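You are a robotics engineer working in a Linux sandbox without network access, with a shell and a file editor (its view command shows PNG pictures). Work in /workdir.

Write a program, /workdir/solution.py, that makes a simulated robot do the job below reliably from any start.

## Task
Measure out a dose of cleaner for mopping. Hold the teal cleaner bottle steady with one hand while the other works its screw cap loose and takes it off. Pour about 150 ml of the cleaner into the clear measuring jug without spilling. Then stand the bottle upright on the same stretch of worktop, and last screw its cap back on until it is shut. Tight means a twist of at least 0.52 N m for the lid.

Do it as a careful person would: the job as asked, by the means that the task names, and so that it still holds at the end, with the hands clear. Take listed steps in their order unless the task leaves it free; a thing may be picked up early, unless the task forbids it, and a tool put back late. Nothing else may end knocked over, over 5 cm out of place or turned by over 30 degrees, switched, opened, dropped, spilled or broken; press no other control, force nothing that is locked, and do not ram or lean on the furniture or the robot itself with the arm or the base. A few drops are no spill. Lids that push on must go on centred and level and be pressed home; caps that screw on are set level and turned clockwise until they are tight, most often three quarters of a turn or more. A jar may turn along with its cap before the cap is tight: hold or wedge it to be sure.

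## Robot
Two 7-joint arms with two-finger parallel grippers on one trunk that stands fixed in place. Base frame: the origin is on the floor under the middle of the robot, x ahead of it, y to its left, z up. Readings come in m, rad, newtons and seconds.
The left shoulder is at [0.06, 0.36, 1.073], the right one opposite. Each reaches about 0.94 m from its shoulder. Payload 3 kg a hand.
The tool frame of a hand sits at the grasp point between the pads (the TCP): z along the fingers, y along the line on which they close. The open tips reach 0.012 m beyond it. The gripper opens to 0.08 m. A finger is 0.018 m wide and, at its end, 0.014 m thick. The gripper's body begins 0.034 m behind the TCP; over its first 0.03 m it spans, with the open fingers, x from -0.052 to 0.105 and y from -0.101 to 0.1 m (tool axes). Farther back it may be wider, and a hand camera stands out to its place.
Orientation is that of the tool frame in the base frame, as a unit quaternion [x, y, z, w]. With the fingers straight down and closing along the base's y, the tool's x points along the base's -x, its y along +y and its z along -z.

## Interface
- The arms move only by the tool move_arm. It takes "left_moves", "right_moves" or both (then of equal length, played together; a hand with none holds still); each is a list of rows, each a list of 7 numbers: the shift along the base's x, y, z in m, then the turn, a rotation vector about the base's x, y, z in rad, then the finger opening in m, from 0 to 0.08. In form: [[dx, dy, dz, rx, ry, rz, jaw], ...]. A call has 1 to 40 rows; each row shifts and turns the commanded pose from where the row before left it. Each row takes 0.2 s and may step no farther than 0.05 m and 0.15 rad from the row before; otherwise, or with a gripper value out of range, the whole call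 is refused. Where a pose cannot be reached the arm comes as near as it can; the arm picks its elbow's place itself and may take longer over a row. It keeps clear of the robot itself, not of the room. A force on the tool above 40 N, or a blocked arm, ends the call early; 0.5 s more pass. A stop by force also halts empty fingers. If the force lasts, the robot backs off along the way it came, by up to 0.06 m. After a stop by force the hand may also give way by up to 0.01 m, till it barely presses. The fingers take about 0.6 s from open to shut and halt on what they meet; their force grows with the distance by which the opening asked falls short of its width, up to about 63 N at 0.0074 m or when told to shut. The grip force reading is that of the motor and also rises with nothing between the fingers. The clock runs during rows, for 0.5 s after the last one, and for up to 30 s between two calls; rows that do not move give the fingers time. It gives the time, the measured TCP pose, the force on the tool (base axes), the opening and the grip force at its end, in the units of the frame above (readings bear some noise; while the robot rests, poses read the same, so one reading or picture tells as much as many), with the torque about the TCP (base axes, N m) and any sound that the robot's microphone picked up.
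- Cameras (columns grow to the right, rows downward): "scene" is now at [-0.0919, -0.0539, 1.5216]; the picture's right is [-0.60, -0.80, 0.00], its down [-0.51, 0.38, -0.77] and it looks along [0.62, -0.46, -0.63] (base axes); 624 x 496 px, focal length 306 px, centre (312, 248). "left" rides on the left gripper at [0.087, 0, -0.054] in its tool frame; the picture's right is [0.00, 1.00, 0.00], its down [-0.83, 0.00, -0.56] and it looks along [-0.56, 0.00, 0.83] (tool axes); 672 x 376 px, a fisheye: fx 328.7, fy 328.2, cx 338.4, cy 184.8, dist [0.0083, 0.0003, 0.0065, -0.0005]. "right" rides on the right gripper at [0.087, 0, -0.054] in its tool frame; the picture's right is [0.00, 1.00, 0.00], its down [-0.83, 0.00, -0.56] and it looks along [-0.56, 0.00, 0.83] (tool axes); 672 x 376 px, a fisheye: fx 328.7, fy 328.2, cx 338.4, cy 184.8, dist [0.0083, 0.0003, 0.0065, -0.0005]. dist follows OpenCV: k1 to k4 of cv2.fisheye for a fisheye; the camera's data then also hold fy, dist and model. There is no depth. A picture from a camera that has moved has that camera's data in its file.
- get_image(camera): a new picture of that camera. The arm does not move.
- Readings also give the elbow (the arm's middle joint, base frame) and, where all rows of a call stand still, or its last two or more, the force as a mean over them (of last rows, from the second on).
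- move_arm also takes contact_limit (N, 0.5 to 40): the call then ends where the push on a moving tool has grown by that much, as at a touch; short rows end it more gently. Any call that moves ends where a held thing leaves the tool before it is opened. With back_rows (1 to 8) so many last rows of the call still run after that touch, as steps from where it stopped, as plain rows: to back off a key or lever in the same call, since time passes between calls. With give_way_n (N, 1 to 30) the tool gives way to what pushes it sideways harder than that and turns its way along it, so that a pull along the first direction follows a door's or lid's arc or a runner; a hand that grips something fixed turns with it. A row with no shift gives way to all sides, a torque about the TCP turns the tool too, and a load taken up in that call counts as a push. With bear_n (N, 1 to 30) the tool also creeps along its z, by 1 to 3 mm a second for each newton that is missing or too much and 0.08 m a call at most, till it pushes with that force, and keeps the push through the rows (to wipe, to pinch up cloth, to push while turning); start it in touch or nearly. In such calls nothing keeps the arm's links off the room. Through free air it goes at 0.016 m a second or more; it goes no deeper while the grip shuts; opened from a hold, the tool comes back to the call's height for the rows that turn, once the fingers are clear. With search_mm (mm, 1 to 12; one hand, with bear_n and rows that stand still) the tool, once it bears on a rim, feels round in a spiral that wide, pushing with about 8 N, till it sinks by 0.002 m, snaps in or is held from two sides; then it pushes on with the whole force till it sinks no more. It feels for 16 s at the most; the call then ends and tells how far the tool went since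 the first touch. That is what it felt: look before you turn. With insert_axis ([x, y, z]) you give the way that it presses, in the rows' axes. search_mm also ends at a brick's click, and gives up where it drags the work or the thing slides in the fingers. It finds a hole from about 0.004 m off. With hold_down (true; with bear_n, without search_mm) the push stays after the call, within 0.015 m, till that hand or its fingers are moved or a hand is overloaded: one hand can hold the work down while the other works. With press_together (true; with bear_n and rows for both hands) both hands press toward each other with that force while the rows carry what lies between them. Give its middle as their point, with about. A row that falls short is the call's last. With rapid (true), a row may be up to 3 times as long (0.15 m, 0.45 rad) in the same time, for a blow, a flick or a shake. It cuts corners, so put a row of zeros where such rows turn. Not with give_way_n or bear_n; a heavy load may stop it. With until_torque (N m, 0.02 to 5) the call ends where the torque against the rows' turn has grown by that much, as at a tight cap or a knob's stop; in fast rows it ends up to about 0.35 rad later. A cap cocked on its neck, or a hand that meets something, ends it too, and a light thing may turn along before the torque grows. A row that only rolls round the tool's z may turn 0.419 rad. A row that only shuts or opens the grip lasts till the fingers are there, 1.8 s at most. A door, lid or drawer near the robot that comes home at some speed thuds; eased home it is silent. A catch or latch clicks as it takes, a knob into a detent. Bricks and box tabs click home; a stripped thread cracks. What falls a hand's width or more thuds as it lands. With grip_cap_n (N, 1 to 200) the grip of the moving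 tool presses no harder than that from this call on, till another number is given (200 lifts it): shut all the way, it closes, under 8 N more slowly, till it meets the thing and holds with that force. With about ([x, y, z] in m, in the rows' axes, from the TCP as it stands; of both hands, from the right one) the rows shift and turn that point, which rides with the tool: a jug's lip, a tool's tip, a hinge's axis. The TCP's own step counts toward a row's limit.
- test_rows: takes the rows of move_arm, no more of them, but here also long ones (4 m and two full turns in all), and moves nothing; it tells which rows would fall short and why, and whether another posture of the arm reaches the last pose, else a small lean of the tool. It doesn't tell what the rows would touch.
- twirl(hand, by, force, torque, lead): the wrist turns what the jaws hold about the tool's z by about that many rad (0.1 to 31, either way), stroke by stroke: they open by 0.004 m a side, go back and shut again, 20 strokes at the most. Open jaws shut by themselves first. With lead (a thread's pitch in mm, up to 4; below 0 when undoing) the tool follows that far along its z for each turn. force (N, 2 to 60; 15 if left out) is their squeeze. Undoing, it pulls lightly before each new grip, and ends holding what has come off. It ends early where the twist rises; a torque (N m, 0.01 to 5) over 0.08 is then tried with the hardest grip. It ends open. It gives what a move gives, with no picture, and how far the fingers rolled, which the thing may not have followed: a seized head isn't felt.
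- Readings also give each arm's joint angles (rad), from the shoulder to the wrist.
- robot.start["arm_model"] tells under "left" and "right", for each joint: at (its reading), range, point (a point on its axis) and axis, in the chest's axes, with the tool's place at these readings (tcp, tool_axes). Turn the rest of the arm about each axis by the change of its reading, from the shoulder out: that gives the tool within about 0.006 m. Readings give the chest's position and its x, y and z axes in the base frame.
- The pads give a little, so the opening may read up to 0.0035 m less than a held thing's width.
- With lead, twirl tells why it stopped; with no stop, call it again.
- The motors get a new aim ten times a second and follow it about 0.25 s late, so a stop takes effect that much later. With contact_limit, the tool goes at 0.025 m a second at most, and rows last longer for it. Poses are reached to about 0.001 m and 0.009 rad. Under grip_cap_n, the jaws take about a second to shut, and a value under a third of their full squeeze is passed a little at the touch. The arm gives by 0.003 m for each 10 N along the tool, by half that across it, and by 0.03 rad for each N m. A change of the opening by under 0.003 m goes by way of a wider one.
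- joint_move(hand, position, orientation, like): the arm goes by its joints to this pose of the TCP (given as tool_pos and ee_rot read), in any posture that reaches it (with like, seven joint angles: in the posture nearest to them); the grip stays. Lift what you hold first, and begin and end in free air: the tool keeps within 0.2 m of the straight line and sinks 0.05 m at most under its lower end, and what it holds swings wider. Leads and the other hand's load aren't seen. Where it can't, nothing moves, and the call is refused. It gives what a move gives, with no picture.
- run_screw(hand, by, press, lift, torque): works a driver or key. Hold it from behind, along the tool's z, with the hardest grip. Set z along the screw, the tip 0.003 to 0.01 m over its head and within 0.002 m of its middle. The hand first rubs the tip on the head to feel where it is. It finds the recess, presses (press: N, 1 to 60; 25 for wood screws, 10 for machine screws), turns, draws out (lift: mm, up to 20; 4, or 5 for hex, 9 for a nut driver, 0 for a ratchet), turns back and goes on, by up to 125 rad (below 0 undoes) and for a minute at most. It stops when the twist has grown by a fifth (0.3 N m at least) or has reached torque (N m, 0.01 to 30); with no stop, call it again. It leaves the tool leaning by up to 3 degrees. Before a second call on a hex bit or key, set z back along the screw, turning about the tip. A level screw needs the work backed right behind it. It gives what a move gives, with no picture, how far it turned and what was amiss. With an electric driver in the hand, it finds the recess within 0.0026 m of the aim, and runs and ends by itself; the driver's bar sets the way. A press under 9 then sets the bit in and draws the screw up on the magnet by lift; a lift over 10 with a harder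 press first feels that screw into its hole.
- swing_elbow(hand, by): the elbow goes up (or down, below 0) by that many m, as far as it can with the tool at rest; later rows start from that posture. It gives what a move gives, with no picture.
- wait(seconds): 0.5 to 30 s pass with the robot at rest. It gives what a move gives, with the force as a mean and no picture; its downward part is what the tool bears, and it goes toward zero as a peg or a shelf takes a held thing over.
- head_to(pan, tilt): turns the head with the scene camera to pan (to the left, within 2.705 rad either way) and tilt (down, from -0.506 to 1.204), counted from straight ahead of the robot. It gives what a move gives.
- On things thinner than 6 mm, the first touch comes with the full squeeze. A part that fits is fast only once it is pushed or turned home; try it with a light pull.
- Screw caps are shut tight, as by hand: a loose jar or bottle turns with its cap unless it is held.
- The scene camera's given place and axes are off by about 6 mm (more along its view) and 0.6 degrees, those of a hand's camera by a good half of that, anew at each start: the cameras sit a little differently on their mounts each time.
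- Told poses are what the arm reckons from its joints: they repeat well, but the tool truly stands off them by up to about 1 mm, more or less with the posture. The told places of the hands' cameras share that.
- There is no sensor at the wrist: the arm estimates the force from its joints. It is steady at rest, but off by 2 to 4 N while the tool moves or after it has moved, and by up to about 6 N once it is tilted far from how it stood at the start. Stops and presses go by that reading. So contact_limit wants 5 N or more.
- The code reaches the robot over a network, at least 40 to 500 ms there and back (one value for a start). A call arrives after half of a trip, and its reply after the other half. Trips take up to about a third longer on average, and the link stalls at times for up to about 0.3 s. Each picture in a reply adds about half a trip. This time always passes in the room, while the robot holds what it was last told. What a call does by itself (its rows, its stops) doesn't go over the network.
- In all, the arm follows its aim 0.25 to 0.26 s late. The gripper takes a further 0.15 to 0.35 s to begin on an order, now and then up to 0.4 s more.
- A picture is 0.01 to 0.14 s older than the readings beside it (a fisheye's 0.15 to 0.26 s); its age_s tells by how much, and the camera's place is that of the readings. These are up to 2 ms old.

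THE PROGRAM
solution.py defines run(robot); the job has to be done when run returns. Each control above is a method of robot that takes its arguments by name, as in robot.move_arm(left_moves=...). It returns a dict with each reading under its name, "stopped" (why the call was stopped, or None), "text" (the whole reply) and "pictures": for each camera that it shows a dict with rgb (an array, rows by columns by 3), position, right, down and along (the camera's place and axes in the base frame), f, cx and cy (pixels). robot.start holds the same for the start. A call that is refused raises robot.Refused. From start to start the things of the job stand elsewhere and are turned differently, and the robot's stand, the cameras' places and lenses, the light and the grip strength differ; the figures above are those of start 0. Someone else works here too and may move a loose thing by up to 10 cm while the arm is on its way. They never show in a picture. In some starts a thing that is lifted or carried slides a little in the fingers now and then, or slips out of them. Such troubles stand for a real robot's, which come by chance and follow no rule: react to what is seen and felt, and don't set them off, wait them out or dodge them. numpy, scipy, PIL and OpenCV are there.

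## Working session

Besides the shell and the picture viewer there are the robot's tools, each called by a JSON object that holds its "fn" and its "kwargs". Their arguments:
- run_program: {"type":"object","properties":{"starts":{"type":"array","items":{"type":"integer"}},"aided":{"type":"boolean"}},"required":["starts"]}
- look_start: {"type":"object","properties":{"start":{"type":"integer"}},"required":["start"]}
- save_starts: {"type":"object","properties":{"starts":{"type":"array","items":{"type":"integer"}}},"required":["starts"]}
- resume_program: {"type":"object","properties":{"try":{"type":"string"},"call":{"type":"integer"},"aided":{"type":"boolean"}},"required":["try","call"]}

Start 0 reads:
t: 0.0
left_tool_pos: [0.4027, -0.0796, 1.2982]
left_ee_rot: [0.0, 1.0, 0.0, 0.0]
left_wrist_force: [0.0, 0.0, 0.0]
left_torque: [0.0, 0.0, 0.0]
left_finger_gap: 0.0801
left_gripper_force: 0.1
left_joint angles: [0.866, 0.04, 0.044, 1.431, -0.002, 1.669, 0.909]
left_elbow: [0.119, 0.2851, 1.385]
right_tool_pos: [0.2635, -0.4077, 1.3412]
right_ee_rot: [0.0, 1.0, 0.0, 0.0]
right_wrist_force: [0.0, 0.0, 0.0]
right_torque: [0.0, 0.0, 0.0]
right_finger_gap: 0.0801
right_gripper_force: 0.0
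right_joint angles: [0.056, -0.944, -0.11, 2.115, -0.096, 1.963, -0.047]
right_elbow: [-0.147, -0.381, 1.325]
chest position: [0.0001, -0.0003, 1.073]
chest axes: [[1.0, 0.0, 0.0], [0.0, 1.0, 0.0], [0.0, 0.0, 1.0]]
head pan, tilt: [-0.642, 0.688]
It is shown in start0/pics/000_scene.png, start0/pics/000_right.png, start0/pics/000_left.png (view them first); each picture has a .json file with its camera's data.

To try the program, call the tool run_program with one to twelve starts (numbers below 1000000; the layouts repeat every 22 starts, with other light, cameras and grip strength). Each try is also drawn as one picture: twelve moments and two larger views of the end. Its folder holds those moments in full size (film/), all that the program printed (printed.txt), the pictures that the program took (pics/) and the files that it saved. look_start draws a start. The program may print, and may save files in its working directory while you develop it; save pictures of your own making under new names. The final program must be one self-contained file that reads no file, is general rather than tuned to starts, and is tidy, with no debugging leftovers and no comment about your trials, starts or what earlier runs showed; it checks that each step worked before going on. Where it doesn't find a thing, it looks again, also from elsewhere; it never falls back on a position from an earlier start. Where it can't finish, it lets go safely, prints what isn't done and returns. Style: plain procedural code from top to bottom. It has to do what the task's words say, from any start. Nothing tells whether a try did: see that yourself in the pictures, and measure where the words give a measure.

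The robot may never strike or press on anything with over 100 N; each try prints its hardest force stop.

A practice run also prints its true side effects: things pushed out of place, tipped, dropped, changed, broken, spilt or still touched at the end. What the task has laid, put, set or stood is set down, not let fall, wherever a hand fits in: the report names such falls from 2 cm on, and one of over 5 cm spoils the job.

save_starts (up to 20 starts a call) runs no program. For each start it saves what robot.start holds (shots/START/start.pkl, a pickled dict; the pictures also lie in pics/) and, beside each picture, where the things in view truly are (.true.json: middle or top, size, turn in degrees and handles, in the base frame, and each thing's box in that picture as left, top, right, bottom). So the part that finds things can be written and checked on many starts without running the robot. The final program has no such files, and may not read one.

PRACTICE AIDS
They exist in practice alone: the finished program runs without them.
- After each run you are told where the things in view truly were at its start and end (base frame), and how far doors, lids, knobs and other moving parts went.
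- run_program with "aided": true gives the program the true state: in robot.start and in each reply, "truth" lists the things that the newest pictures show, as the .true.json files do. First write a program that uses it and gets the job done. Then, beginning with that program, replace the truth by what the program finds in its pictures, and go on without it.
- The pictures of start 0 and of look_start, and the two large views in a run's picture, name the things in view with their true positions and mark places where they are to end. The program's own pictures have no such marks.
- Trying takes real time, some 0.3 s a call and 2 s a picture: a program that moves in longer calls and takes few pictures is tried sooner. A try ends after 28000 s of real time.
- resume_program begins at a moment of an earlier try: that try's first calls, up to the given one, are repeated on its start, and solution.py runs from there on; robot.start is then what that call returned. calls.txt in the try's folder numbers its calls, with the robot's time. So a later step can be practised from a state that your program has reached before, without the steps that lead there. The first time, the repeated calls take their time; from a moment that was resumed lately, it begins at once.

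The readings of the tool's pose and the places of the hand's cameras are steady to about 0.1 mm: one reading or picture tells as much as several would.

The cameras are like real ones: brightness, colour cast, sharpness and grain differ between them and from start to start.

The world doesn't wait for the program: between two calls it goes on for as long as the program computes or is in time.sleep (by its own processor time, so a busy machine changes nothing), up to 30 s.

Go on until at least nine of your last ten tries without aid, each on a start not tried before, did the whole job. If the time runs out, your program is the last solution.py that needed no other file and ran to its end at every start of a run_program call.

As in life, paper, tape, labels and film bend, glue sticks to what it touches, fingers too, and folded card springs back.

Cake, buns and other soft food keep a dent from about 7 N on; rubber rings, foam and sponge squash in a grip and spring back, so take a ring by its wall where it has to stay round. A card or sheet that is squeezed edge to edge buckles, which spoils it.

```bash
cd /workdir; ls -laR . | head -50; cat start0/pics/*.json; nproc; free -g; python3 -c "import cv2, scipy, numpy; print(cv2.__version__, scipy.__version__, numpy.__version__)"
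```

```text
.:
total 16
drwxr-xr-x  4 agent agent 4096 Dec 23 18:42 .
drwxr-xr-x 22 root  root  4096 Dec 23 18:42 ..
drwxr-xr-x  2 agent agent 4096 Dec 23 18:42 pics
drwxr-xr-x  3 agent agent 4096 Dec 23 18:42 start0

./pics:
total 8
drwxr-xr-x 2 agent agent 4096 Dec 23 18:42 .
drwxr-xr-x 4 agent agent 4096 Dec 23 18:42 ..

./start0:
total 12
drwxr-xr-x 3 agent agent 4096 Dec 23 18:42 .
drwxr-xr-x 4 agent agent 4096 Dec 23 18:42 ..
drwxr-xr-x 2 agent agent 4096 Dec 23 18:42 pics

./start0/pics:
total 1096
drwxr-xr-x 2 agent agent   4096 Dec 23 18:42 .
drwxr-xr-x 3 agent agent   4096 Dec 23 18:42 ..
-rw-r--r-- 1 agent agent    269 Jan  1  1970 000_left.json
-rw-r--r-- 1 agent agent 349188 Jan  1  1970 000_left.png
-rw-r--r-- 1 agent agent    269 Jan  1  1970 000_right.json
-rw-r--r-- 1 agent agent 293791 Jan  1  1970 000_right.png
-rw-r--r-- 1 agent agent    200 Jan  1  1970 000_scene.json
-rw-r--r-- 1 agent agent 452766 Jan  1  1970 000_scene.png
{"position": [0.315, -0.0797, 1.3516], "right": [0.0004, 1.0, 0.0017], "down": [0.8271, -0.0013, 0.562], "along": [0.562, 0.0011, -0.8271], "f": 328.7, "cx": 338.4, "cy": 184.8, "fy": 328.2, "dist": [0.0083, 0.0003, 0.0065, -0.0005], "model": "fisheye", "age_s": 0.207}{"position": [0.176, -0.4077, 1.3958], "right": [0.0003, 1.0, 0.0013], "down": [0.8265, -0.0009, 0.563], "along": [0.563, 0.0009, -0.8265], "f": 328.7, "cx": 338.4, "cy": 184.8, "fy": 328.2, "dist": [0.0083, 0.0003, 0.0065, -0.0005], "model": "fisheye", "age_s": 0.185}{"position": [-0.0919, -0.0539, 1.5216], "right": [-0.5989, -0.8008, 0.0], "down": [-0.5079, 0.3798, -0.7732], "along": [0.6192, -0.463, -0.6342], "f": 305.7, "cx": 312.0, "cy": 248.0, "age_s": 0.051}2
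               total        used        free      shared  buff/cache   available
Mem:               3           0           3           0           0           3
Swap:              0           0           0
4.12.0 1.16.1 2.3.5
```

View /workdir/start0/pics/000_scene.png

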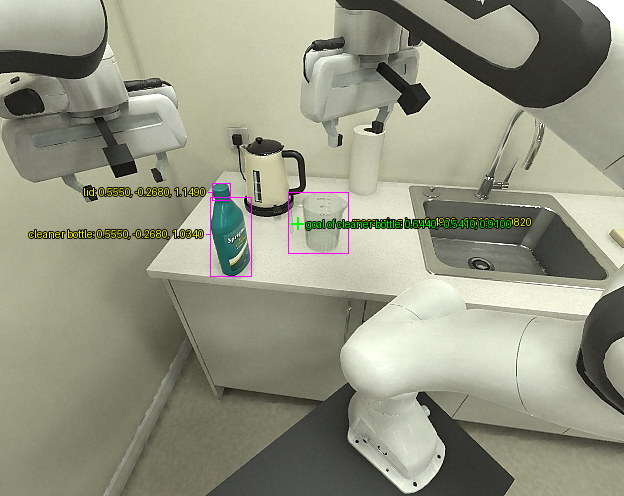

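View /workdir/start0/pics/000_right.png

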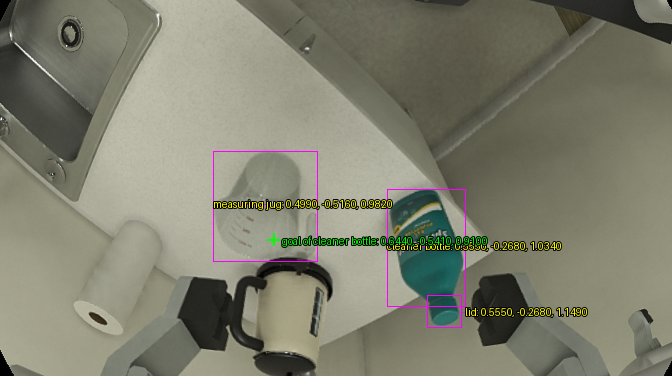

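View /workdir/start0/pics/000_left.png

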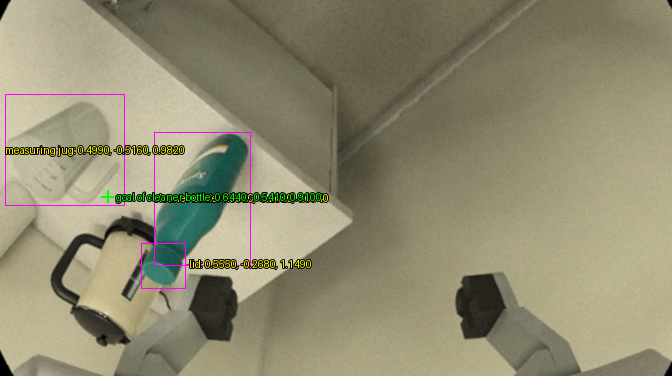

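{"fn": "save_starts", "kwargs": {"starts": [0,1,2,3,4,5,6,7,8,9,10,11,12,13,14,15,16,17,18,19]}}

```text
shots/0: start.pkl, pics/000_scene.true.json, pics/000_right.true.json, pics/000_left.true.json
shots/1: start.pkl, pics/000_scene.true.json, pics/000_right.true.json, pics/000_left.true.json
shots/2: start.pkl, pics/000_scene.true.json, pics/000_right.true.json, pics/000_left.true.json
shots/3: start.pkl, pics/000_scene.true.json, pics/000_right.true.json, pics/000_left.true.json
shots/4: start.pkl, pics/000_scene.true.json, pics/000_right.true.json, pics/000_left.true.json
shots/5: start.pkl, pics/000_scene.true.json, pics/000_right.true.json, pics/000_left.true.json
shots/6: start.pkl, pics/000_scene.true.json, pics/000_right.true.json, pics/000_left.true.json
shots/7: start.pkl, pics/000_scene.true.json, pics/000_right.true.json, pics/000_left.true.json
shots/8: start.pkl, pics/000_scene.true.json, pics/000_right.true.json, pics/000_left.true.json
shots/9: start.pkl, pics/000_scene.true.json, pics/000_right.true.json, pics/000_left.true.json
shots/10: start.pkl, pics/000_scene.true.json, pics/000_right.true.json, pics/000_left.true.json
shots/11: start.pkl, pics/000_scene.true.json, pics/000_right.true.json, pics/000_left.true.json
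shots/12: start.pkl, pics/000_scene.true.json, pics/000_right.true.json, pics/000_left.true.json
shots/13: start.pkl, pics/000_scene.true.json, pics/000_right.true.json, pics/000_left.true.json
shots/14: start.pkl, pics/000_scene.true.json, pics/000_right.true.json, pics/000_left.true.json
shots/15: start.pkl, pics/000_scene.true.json, pics/000_right.true.json, pics/000_left.true.json
shots/16: start.pkl, pics/000_scene.true.json, pics/000_right.true.json, pics/000_left.true.json
shots/17: start.pkl, pics/000_scene.true.json, pics/000_right.true.json, pics/000_left.true.json
shots/18: start.pkl, pics/000_scene.true.json, pics/000_right.true.json, pics/000_left.true.json
shots/19: start.pkl, pics/000_scene.true.json, pics/000_right.true.json, pics/000_left.true.json
```

{"fn": "save_starts", "kwargs": {"starts": [20,21,22,23,24,25,26,27,28,29,30,31,32,33,34,35,36,37,38,39]}}

```text
shots/20: start.pkl, pics/000_scene.true.json, pics/000_right.true.json, pics/000_left.true.json
shots/21: start.pkl, pics/000_scene.true.json, pics/000_right.true.json, pics/000_left.true.json
shots/22: start.pkl, pics/000_scene.true.json, pics/000_right.true.json, pics/000_left.true.json
shots/23: start.pkl, pics/000_scene.true.json, pics/000_right.true.json, pics/000_left.true.json
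shots/24: start.pkl, pics/000_scene.true.json, pics/000_right.true.json, pics/000_left.true.json
shots/25: start.pkl, pics/000_scene.true.json, pics/000_right.true.json, pics/000_left.true.json
shots/26: start.pkl, pics/000_scene.true.json, pics/000_right.true.json, pics/000_left.true.json
shots/27: start.pkl, pics/000_scene.true.json, pics/000_right.true.json, pics/000_left.true.json
shots/28: start.pkl, pics/000_scene.true.json, pics/000_right.true.json, pics/000_left.true.json
shots/29: start.pkl, pics/000_scene.true.json, pics/000_right.true.json, pics/000_left.true.json
shots/30: start.pkl, pics/000_scene.true.json, pics/000_right.true.json, pics/000_left.true.json
shots/31: start.pkl, pics/000_scene.true.json, pics/000_right.true.json, pics/000_left.true.json
shots/32: start.pkl, pics/000_scene.true.json, pics/000_right.true.json, pics/000_left.true.json
shots/33: start.pkl, pics/000_scene.true.json, pics/000_right.true.json, pics/000_left.true.json
shots/34: start.pkl, pics/000_scene.true.json, pics/000_right.true.json, pics/000_left.true.json
shots/35: start.pkl, pics/000_scene.true.json, pics/000_right.true.json, pics/000_left.true.json
shots/36: start.pkl, pics/000_scene.true.json, pics/000_right.true.json, pics/000_left.true.json
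shots/37: start.pkl, pics/000_scene.true.json, pics/000_right.true.json, pics/000_left.true.json
shots/38: start.pkl, pics/000_scene.true.json, pics/000_right.true.json, pics/000_left.true.json
shots/39: start.pkl, pics/000_scene.true.json, pics/000_right.true.json, pics/000_left.true.json
```

```bash
cd /workdir; ls -la shots/0 shots/0/pics; cat shots/0/pics/000_scene.true.json; echo; python3 -c "
import pickle, numpy as np
s=pickle.load(open('shots/0/start.pkl','rb'))
for k,v in s.items():
    if k=='pictures':
        for c,p in v.items():
            print(c,{a:(b if a!='rgb' else b.shape) for a,b in p.items()})
    else: print(k,repr(v))
"
```

```text
shots/0:
total 2408
drwxr-xr-x  3 agent agent    4096 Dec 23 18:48 .
drwxr-xr-x 42 agent agent    4096 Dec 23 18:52 ..
drwxr-xr-x  2 agent agent    4096 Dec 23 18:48 pics
-rw-r--r--  1 agent agent 2449482 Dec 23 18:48 start.pkl

shots/0/pics:
total 1136
drwxr-xr-x 2 agent agent   4096 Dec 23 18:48 .
drwxr-xr-x 3 agent agent   4096 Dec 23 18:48 ..
-rw-r--r-- 1 agent agent    269 Jan  1  1970 000_left.json
-rw-r--r-- 1 agent agent 366221 Jan  1  1970 000_left.png
-rw-r--r-- 1 agent agent    676 Jan  1  1970 000_left.true.json
-rw-r--r-- 1 agent agent    269 Jan  1  1970 000_right.json
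-rw-r--r-- 1 agent agent 299486 Jan  1  1970 000_right.png
-rw-r--r-- 1 agent agent    679 Jan  1  1970 000_right.true.json
-rw-r--r-- 1 agent agent    200 Jan  1  1970 000_scene.json
-rw-r--r-- 1 agent agent 457082 Jan  1  1970 000_scene.png
-rw-r--r-- 1 agent agent    679 Jan  1  1970 000_scene.true.json
{"time_s": 0.0, "things": [{"name": "cleaner bottle", "centre": [0.555, -0.268, 1.034], "size": [0.1, 0.062, 0.248], "yaw": -58.0, "tilt": 0, "foot_top_z": [0.91, 1.158], "box": [210, 197, 251, 276]}, {"name": "measuring jug", "centre": [0.499, -0.516, 0.982], "size": [0.173, 0.12, 0.145], "yaw": 47.0, "tilt": 0, "foot_top_z": [0.91, 1.055], "handles": [[0.554, -0.458, 0.99]], "box": [288, 192, 348, 253]}, {"name": "left tea point worktop", "top": [0.644, -0.541, 0.91], "size": [0.747, 0.596], "yaw": -135.0}, {"name": "lid", "centre": [0.555, -0.268, 1.149], "size": [0.04, 0.04, 0.024], "yaw": -58.0, "tilt": 0, "foot_top_z": [1.137, 1.161], "box": [212, 183, 230, 200]}]}
stopped None
text 't: 0.0\nleft_tool_pos: [0.4027, -0.0796, 1.2982]\nleft_ee_rot: [0.0, 1.0, 0.0, 0.0]\nleft_wrist_force: [0.0, 0.0, 0.0]\nleft_torque: [0.0, 0.0, 0.0]\nleft_finger_gap: 0.0801\nleft_gripper_force: 0.1\nleft_joint angles: [0.866, 0.04, 0.044, 1.431, -0.002, 1.669, 0.909]\nleft_elbow: [0.119, 0.2851, 1.385]\nright_tool_pos: [0.2635, -0.4077, 1.3412]\nright_ee_rot: [0.0, 1.0, 0.0, 0.0]\nright_wrist_force: [0.0, 0.0, 0.0]\nright_torque: [0.0, 0.0, 0.0]\nright_finger_gap: 0.0801\nright_gripper_force: 0.0\nright_joint angles: [0.056, -0.944, -0.11, 2.115, -0.096, 1.963, -0.047]\nright_elbow: [-0.147, -0.381, 1.325]\nchest position: [0.0001, -0.0003, 1.073]\nchest axes: [[1.0, 0.0, 0.0], [0.0, 1.0, 0.0], [0.0, 0.0, 1.0]]\nhead pan, tilt: [-0.642, 0.688]'
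t 0.0
left_tool_pos [0.4027, -0.0796, 1.2982]
left_ee_rot [0.0, 1.0, 0.0, 0.0]
left_wrist_force [0.0, 0.0, 0.0]
left_torque [0.0, 0.0, 0.0]
left_finger_gap 0.0801
left_gripper_force 0.1
left_joint angles [0.866, 0.04, 0.044, 1.431, -0.002, 1.669, 0.909]
left_elbow [0.119, 0.2851, 1.385]
right_tool_pos [0.2635, -0.4077, 1.3412]
right_ee_rot [0.0, 1.0, 0.0, 0.0]
right_wrist_force [0.0, 0.0, 0.0]
right_torque [0.0, 0.0, 0.0]
right_finger_gap 0.0801
right_gripper_force 0.0
right_joint angles [0.056, -0.944, -0.11, 2.115, -0.096, 1.963, -0.047]
right_elbow [-0.147, -0.381, 1.325]
chest position [0.0001, -0.0003, 1.073]
chest axes [[1.0, 0.0, 0.0], [0.0, 1.0, 0.0], [0.0, 0.0, 1.0]]
head pan, tilt [-0.642, 0.688]
scene {'position': array([-0.0919, -0.0539,  1.5216]), 'right': array([-0.5989, -0.8008,  0.    ]), 'down': array([-0.5079,  0.3798, -0.7732]), 'along': array([ 0.6192, -0.463 , -0.6342]), 'f': 305.7, 'cx': 312.0, 'cy': 248.0, 'age_s': 0.051, 'rgb': (496, 624, 3)}
right {'position': array([ 0.176 , -0.4077,  1.3958]), 'right': array([3.0e-04, 1.0e+00, 1.3e-03]), 'down': array([ 0.8265, -0.0009,  0.563 ]), 'along': array([ 0.563 ,  0.0009, -0.8265]), 'f': 328.7, 'cx': 338.4, 'cy': 184.8, 'fy': 328.2, 'dist': array([ 0.0083,  0.0003,  0.0065, -0.0005]), 'model': 'fisheye', 'age_s': 0.185, 'rgb': (376, 672, 3)}
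left {'position': array([ 0.315 , -0.0797,  1.3516]), 'right': array([4.0e-04, 1.0e+00, 1.7e-03]), 'down': array([ 0.8271, -0.0013,  0.562 ]), 'along': array([ 0.562 ,  0.0011, -0.8271]), 'f': 328.7, 'cx': 338.4, 'cy': 184.8, 'fy': 328.2, 'dist': array([ 0.0083,  0.0003,  0.0065, -0.0005]), 'model': 'fisheye', 'age_s': 0.207, 'rgb': (376, 672, 3)}
arm_model {'left': {'at': [0.86621, 0.04049, 0.04381, 1.43187, -0.00175, 1.66923, 0.90967], 'range': [[-2.86234, 2.86234], [-1.72788, 1.72788], [-2.86234, 2.86234], [0.10472, 3.03687], [-2.86234, 2.86234], [-0.57596, 3.12414], [-3.64774, 2.07694]], 'point': [[0.06, 0.36, 0.0], [0.06, 0.36, 0.0], [0.0683, 0.3502, 0.3157], [0.1189, 0.2852, 0.3124], [0.3486, -0.01, 0.4322], [0.3486, -0.01, 0.4322], [0.4027, -0.0795, 0.3252]], 'axis': [[0.0, 0.0, -1.0], [0.7619, 0.6478, 0.0], [-0.0262, 0.0309, -0.9992], [0.7895, 0.6138, -0.0018], [-0.6109, 0.7855, -0.0983], [0.7894, 0.6139, 0.0], [0.0, 0.0, 1.0]], 'slides': [False, False, False, False, False, False, False], 'tcp': [0.4027, -0.0795, 0.2252], 'tool_axes': [[-1.0, 0.0002, 0.0], [0.0002, 1.0, 0.0], [0.0, 0.0, -1.0]]}, 'right': {'at': [0.05568, -0.94335, -0.10996, 2.11534, -0.09669, 1.96437, -0.04643], 'range': [[-2.86234, 2.86234], [-1.72788, 1.72788], [-2.86234, 2.86234], [0.10472, 3.03687], [-2.86234, 2.86234], [-0.57596, 3.12414], [-3.64774, 2.07694]], 'point': [[0.06, -0.36, 0.0], [0.06, -0.36, 0.0], [-0.1954, -0.3742, 0.1855], [-0.1469, -0.3806, 0.2519], [0.1754, -0.4035, 0.4752], [0.1754, -0.4035, 0.4752], [0.2634, -0.4076, 0.3683]], 'axis': [[0.0, 0.0, 1.0], [-0.0557, 0.9984, 0.0], [-0.8083, -0.0451, 0.587], [0.009, 0.996, 0.0889], [0.9223, -0.0426, 0.3842], [0.0463, 0.9989, -0.0002], [0.0008, -0.0002, -1.0]], 'slides': [False, False, False, False, False, False, False], 'tcp': [0.2635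, -0.4076, 0.2683], 'tool_axes': [[-1.0, -0.0001, -0.0008], [-0.0001, 1.0, -0.0002], [0.0008, -0.0002, -1.0]]}}
```

```bash
cd /workdir; cat > summ.py <<'E'
import json,pickle,numpy as np,glob
for i in range(40):
    s=pickle.load(open(f'shots/{i}/start.pkl','rb'))
    th={}
    for c in ['scene','left','right']:
        for t in json.load(open(f'shots/{i}/pics/000_{c}.true.json'))['things']:
            th.setdefault(t['name'],dict(t,cams=''))['cams']+=c[0]
    print(i,'L',s['left_tool_pos'],'R',s['right_tool_pos'],s['head pan, tilt'],s['chest position'], s['left_ee_rot'],s['right_ee_rot'])
    for n,t in th.items():
        print('    ',n,t.get('centre',t.get('top')),t['size'],t['yaw'],t.get('foot_top_z'),t.get('handles',''),t['cams'])
E
python3 summ.py | head -130
python3 - <<'E'
from PIL import Image
for k in range(4):
    im=Image.new('RGB',(624*3,496*2))
    for j in range(6):
        i=k*6+j
        im.paste(Image.open(f'/workdir/shots/{i}/pics/000_scene.png'),(624*(j%3),496*(j//3)))
    im.save(f'/workdir/m{k}.png')
E
```

```text
0 L [0.4027, -0.0796, 1.2982] R [0.2635, -0.4077, 1.3412] [-0.642, 0.688] [0.0001, -0.0003, 1.073] [0.0, 1.0, 0.0, 0.0] [0.0, 1.0, 0.0, 0.0]
     cleaner bottle [0.555, -0.268, 1.034] [0.1, 0.062, 0.248] -58.0 [0.91, 1.158]  slr
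     measuring jug [0.499, -0.516, 0.982] [0.173, 0.12, 0.145] 47.0 [0.91, 1.055] [[0.554, -0.458, 0.99]] slr
     left tea point worktop [0.644, -0.541, 0.91] [0.747, 0.596] -135.0 None  slr
     lid [0.555, -0.268, 1.149] [0.04, 0.04, 0.024] -58.0 [1.137, 1.161]  slr
1 L [0.4978, 0.3724, 1.2942] R [0.4792, -0.0745, 1.3077] [0.138, 0.721] [0.0, -0.0001, 1.0729] [0.0, 1.0, 0.0, 0.0] [0.002, 1.0, 0.0, 0.0]
     cleaner bottle [0.597, 0.348, 1.034] [0.1, 0.062, 0.248] -119.0 [0.91, 1.158]  slr
     measuring jug [0.592, -0.081, 0.982] [0.173, 0.12, 0.145] 106.0 [0.91, 1.055] [[0.569, -0.004, 0.99]] slr
     left tea point worktop [0.838, 0.172, 0.91] [0.747, 0.596] -90.0 None  slr
     lid [0.597, 0.348, 1.149] [0.04, 0.04, 0.024] -119.0 [1.137, 1.161]  slr
2 L [0.4132, 0.406, 1.3648] R [0.4107, -0.018, 1.3278] [0.209, 0.646] [0.0002, 0.0001, 1.073] [0.001, 1.0, 0.0, 0.0] [0.001, 1.0, -0.001, 0.001]
     cleaner bottle [0.609, 0.297, 1.034] [0.1, 0.062, 0.248] 68.0 [0.91, 1.158]  slr
     measuring jug [0.678, -0.018, 0.982] [0.173, 0.12, 0.145] -173.0 [0.91, 1.055] [[0.599, -0.028, 0.99]] slr
     left tea point worktop [0.838, 0.172, 0.91] [0.747, 0.596] -90.0 None  slr
     lid [0.609, 0.297, 1.149] [0.04, 0.04, 0.024] 68.0 [1.137, 1.161]  slr
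3 L [0.5899, 0.3635, 1.3177] R [0.4714, -0.1155, 1.348] [0.049, 0.623] [0.0, -0.0, 1.0728] [0.0, 1.0, 0.0, 0.001] [0.001, 1.0, 0.0, -0.001]
     cleaner bottle [0.677, 0.274, 1.034] [0.1, 0.062, 0.248] -63.0 [0.91, 1.158]  slr
     measuring jug [0.805, -0.14, 0.982] [0.173, 0.12, 0.145] 169.0 [0.91, 1.055] [[0.726, -0.124, 0.99]] slr
     left tea point worktop [0.888, 0.072, 0.91] [0.747, 0.596] -90.0 None  slr
     lid [0.677, 0.274, 1.149] [0.04, 0.04, 0.024] -63.0 [1.137, 1.161]  slr
4 L [0.4309, 0.3005, 1.3361] R [0.4579, -0.1601, 1.3851] [0.058, 0.681] [0.0, -0.0, 1.0729] [0.001, 1.0, 0.0, 0.0] [0.0, 1.0, 0.0, -0.001]
     cleaner bottle [0.698, 0.168, 1.034] [0.1, 0.062, 0.248] 95.0 [0.91, 1.158]  slr
     measuring jug [0.701, -0.156, 0.982] [0.173, 0.12, 0.145] 175.0 [0.91, 1.055] [[0.621, -0.149, 0.99]] slr
     left tea point worktop [0.888, 0.122, 0.91] [0.747, 0.596] -90.0 None  slr
     lid [0.698, 0.168, 1.149] [0.04, 0.04, 0.024] 95.0 [1.137, 1.161]  slr
5 L [0.592, 0.3378, 1.2922] R [0.5296, -0.1822, 1.2896] [0.106, 0.485] [0.0, -0.0001, 1.073] [0.0, 1.0, 0.0, 0.0] [0.0, 1.0, 0.0, 0.0]
     cleaner bottle [0.575, 0.141, 1.034] [0.1, 0.062, 0.248] -34.0 [0.91, 1.158]  slr
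     measuring jug [0.751, -0.083, 0.982] [0.173, 0.12, 0.145] -49.0 [0.91, 1.055] [[0.804, -0.144, 0.99]] slr
     left tea point worktop [0.838, 0.122, 0.91] [0.747, 0.596] -90.0 None  slr
     lid [0.575, 0.141, 1.149] [0.04, 0.04, 0.024] -34.0 [1.137, 1.161]  slrTraceback (most recent call last):
  File "/workdir/summ.py", line 10, in <module>
    print('    ',n,t.get('centre',t.get('top')),t['size'],t['yaw'],t.get('foot_top_z'),t.get('handles',''),t['cams'])
                                                ~^^^^^^^^
KeyError: 'size'
```

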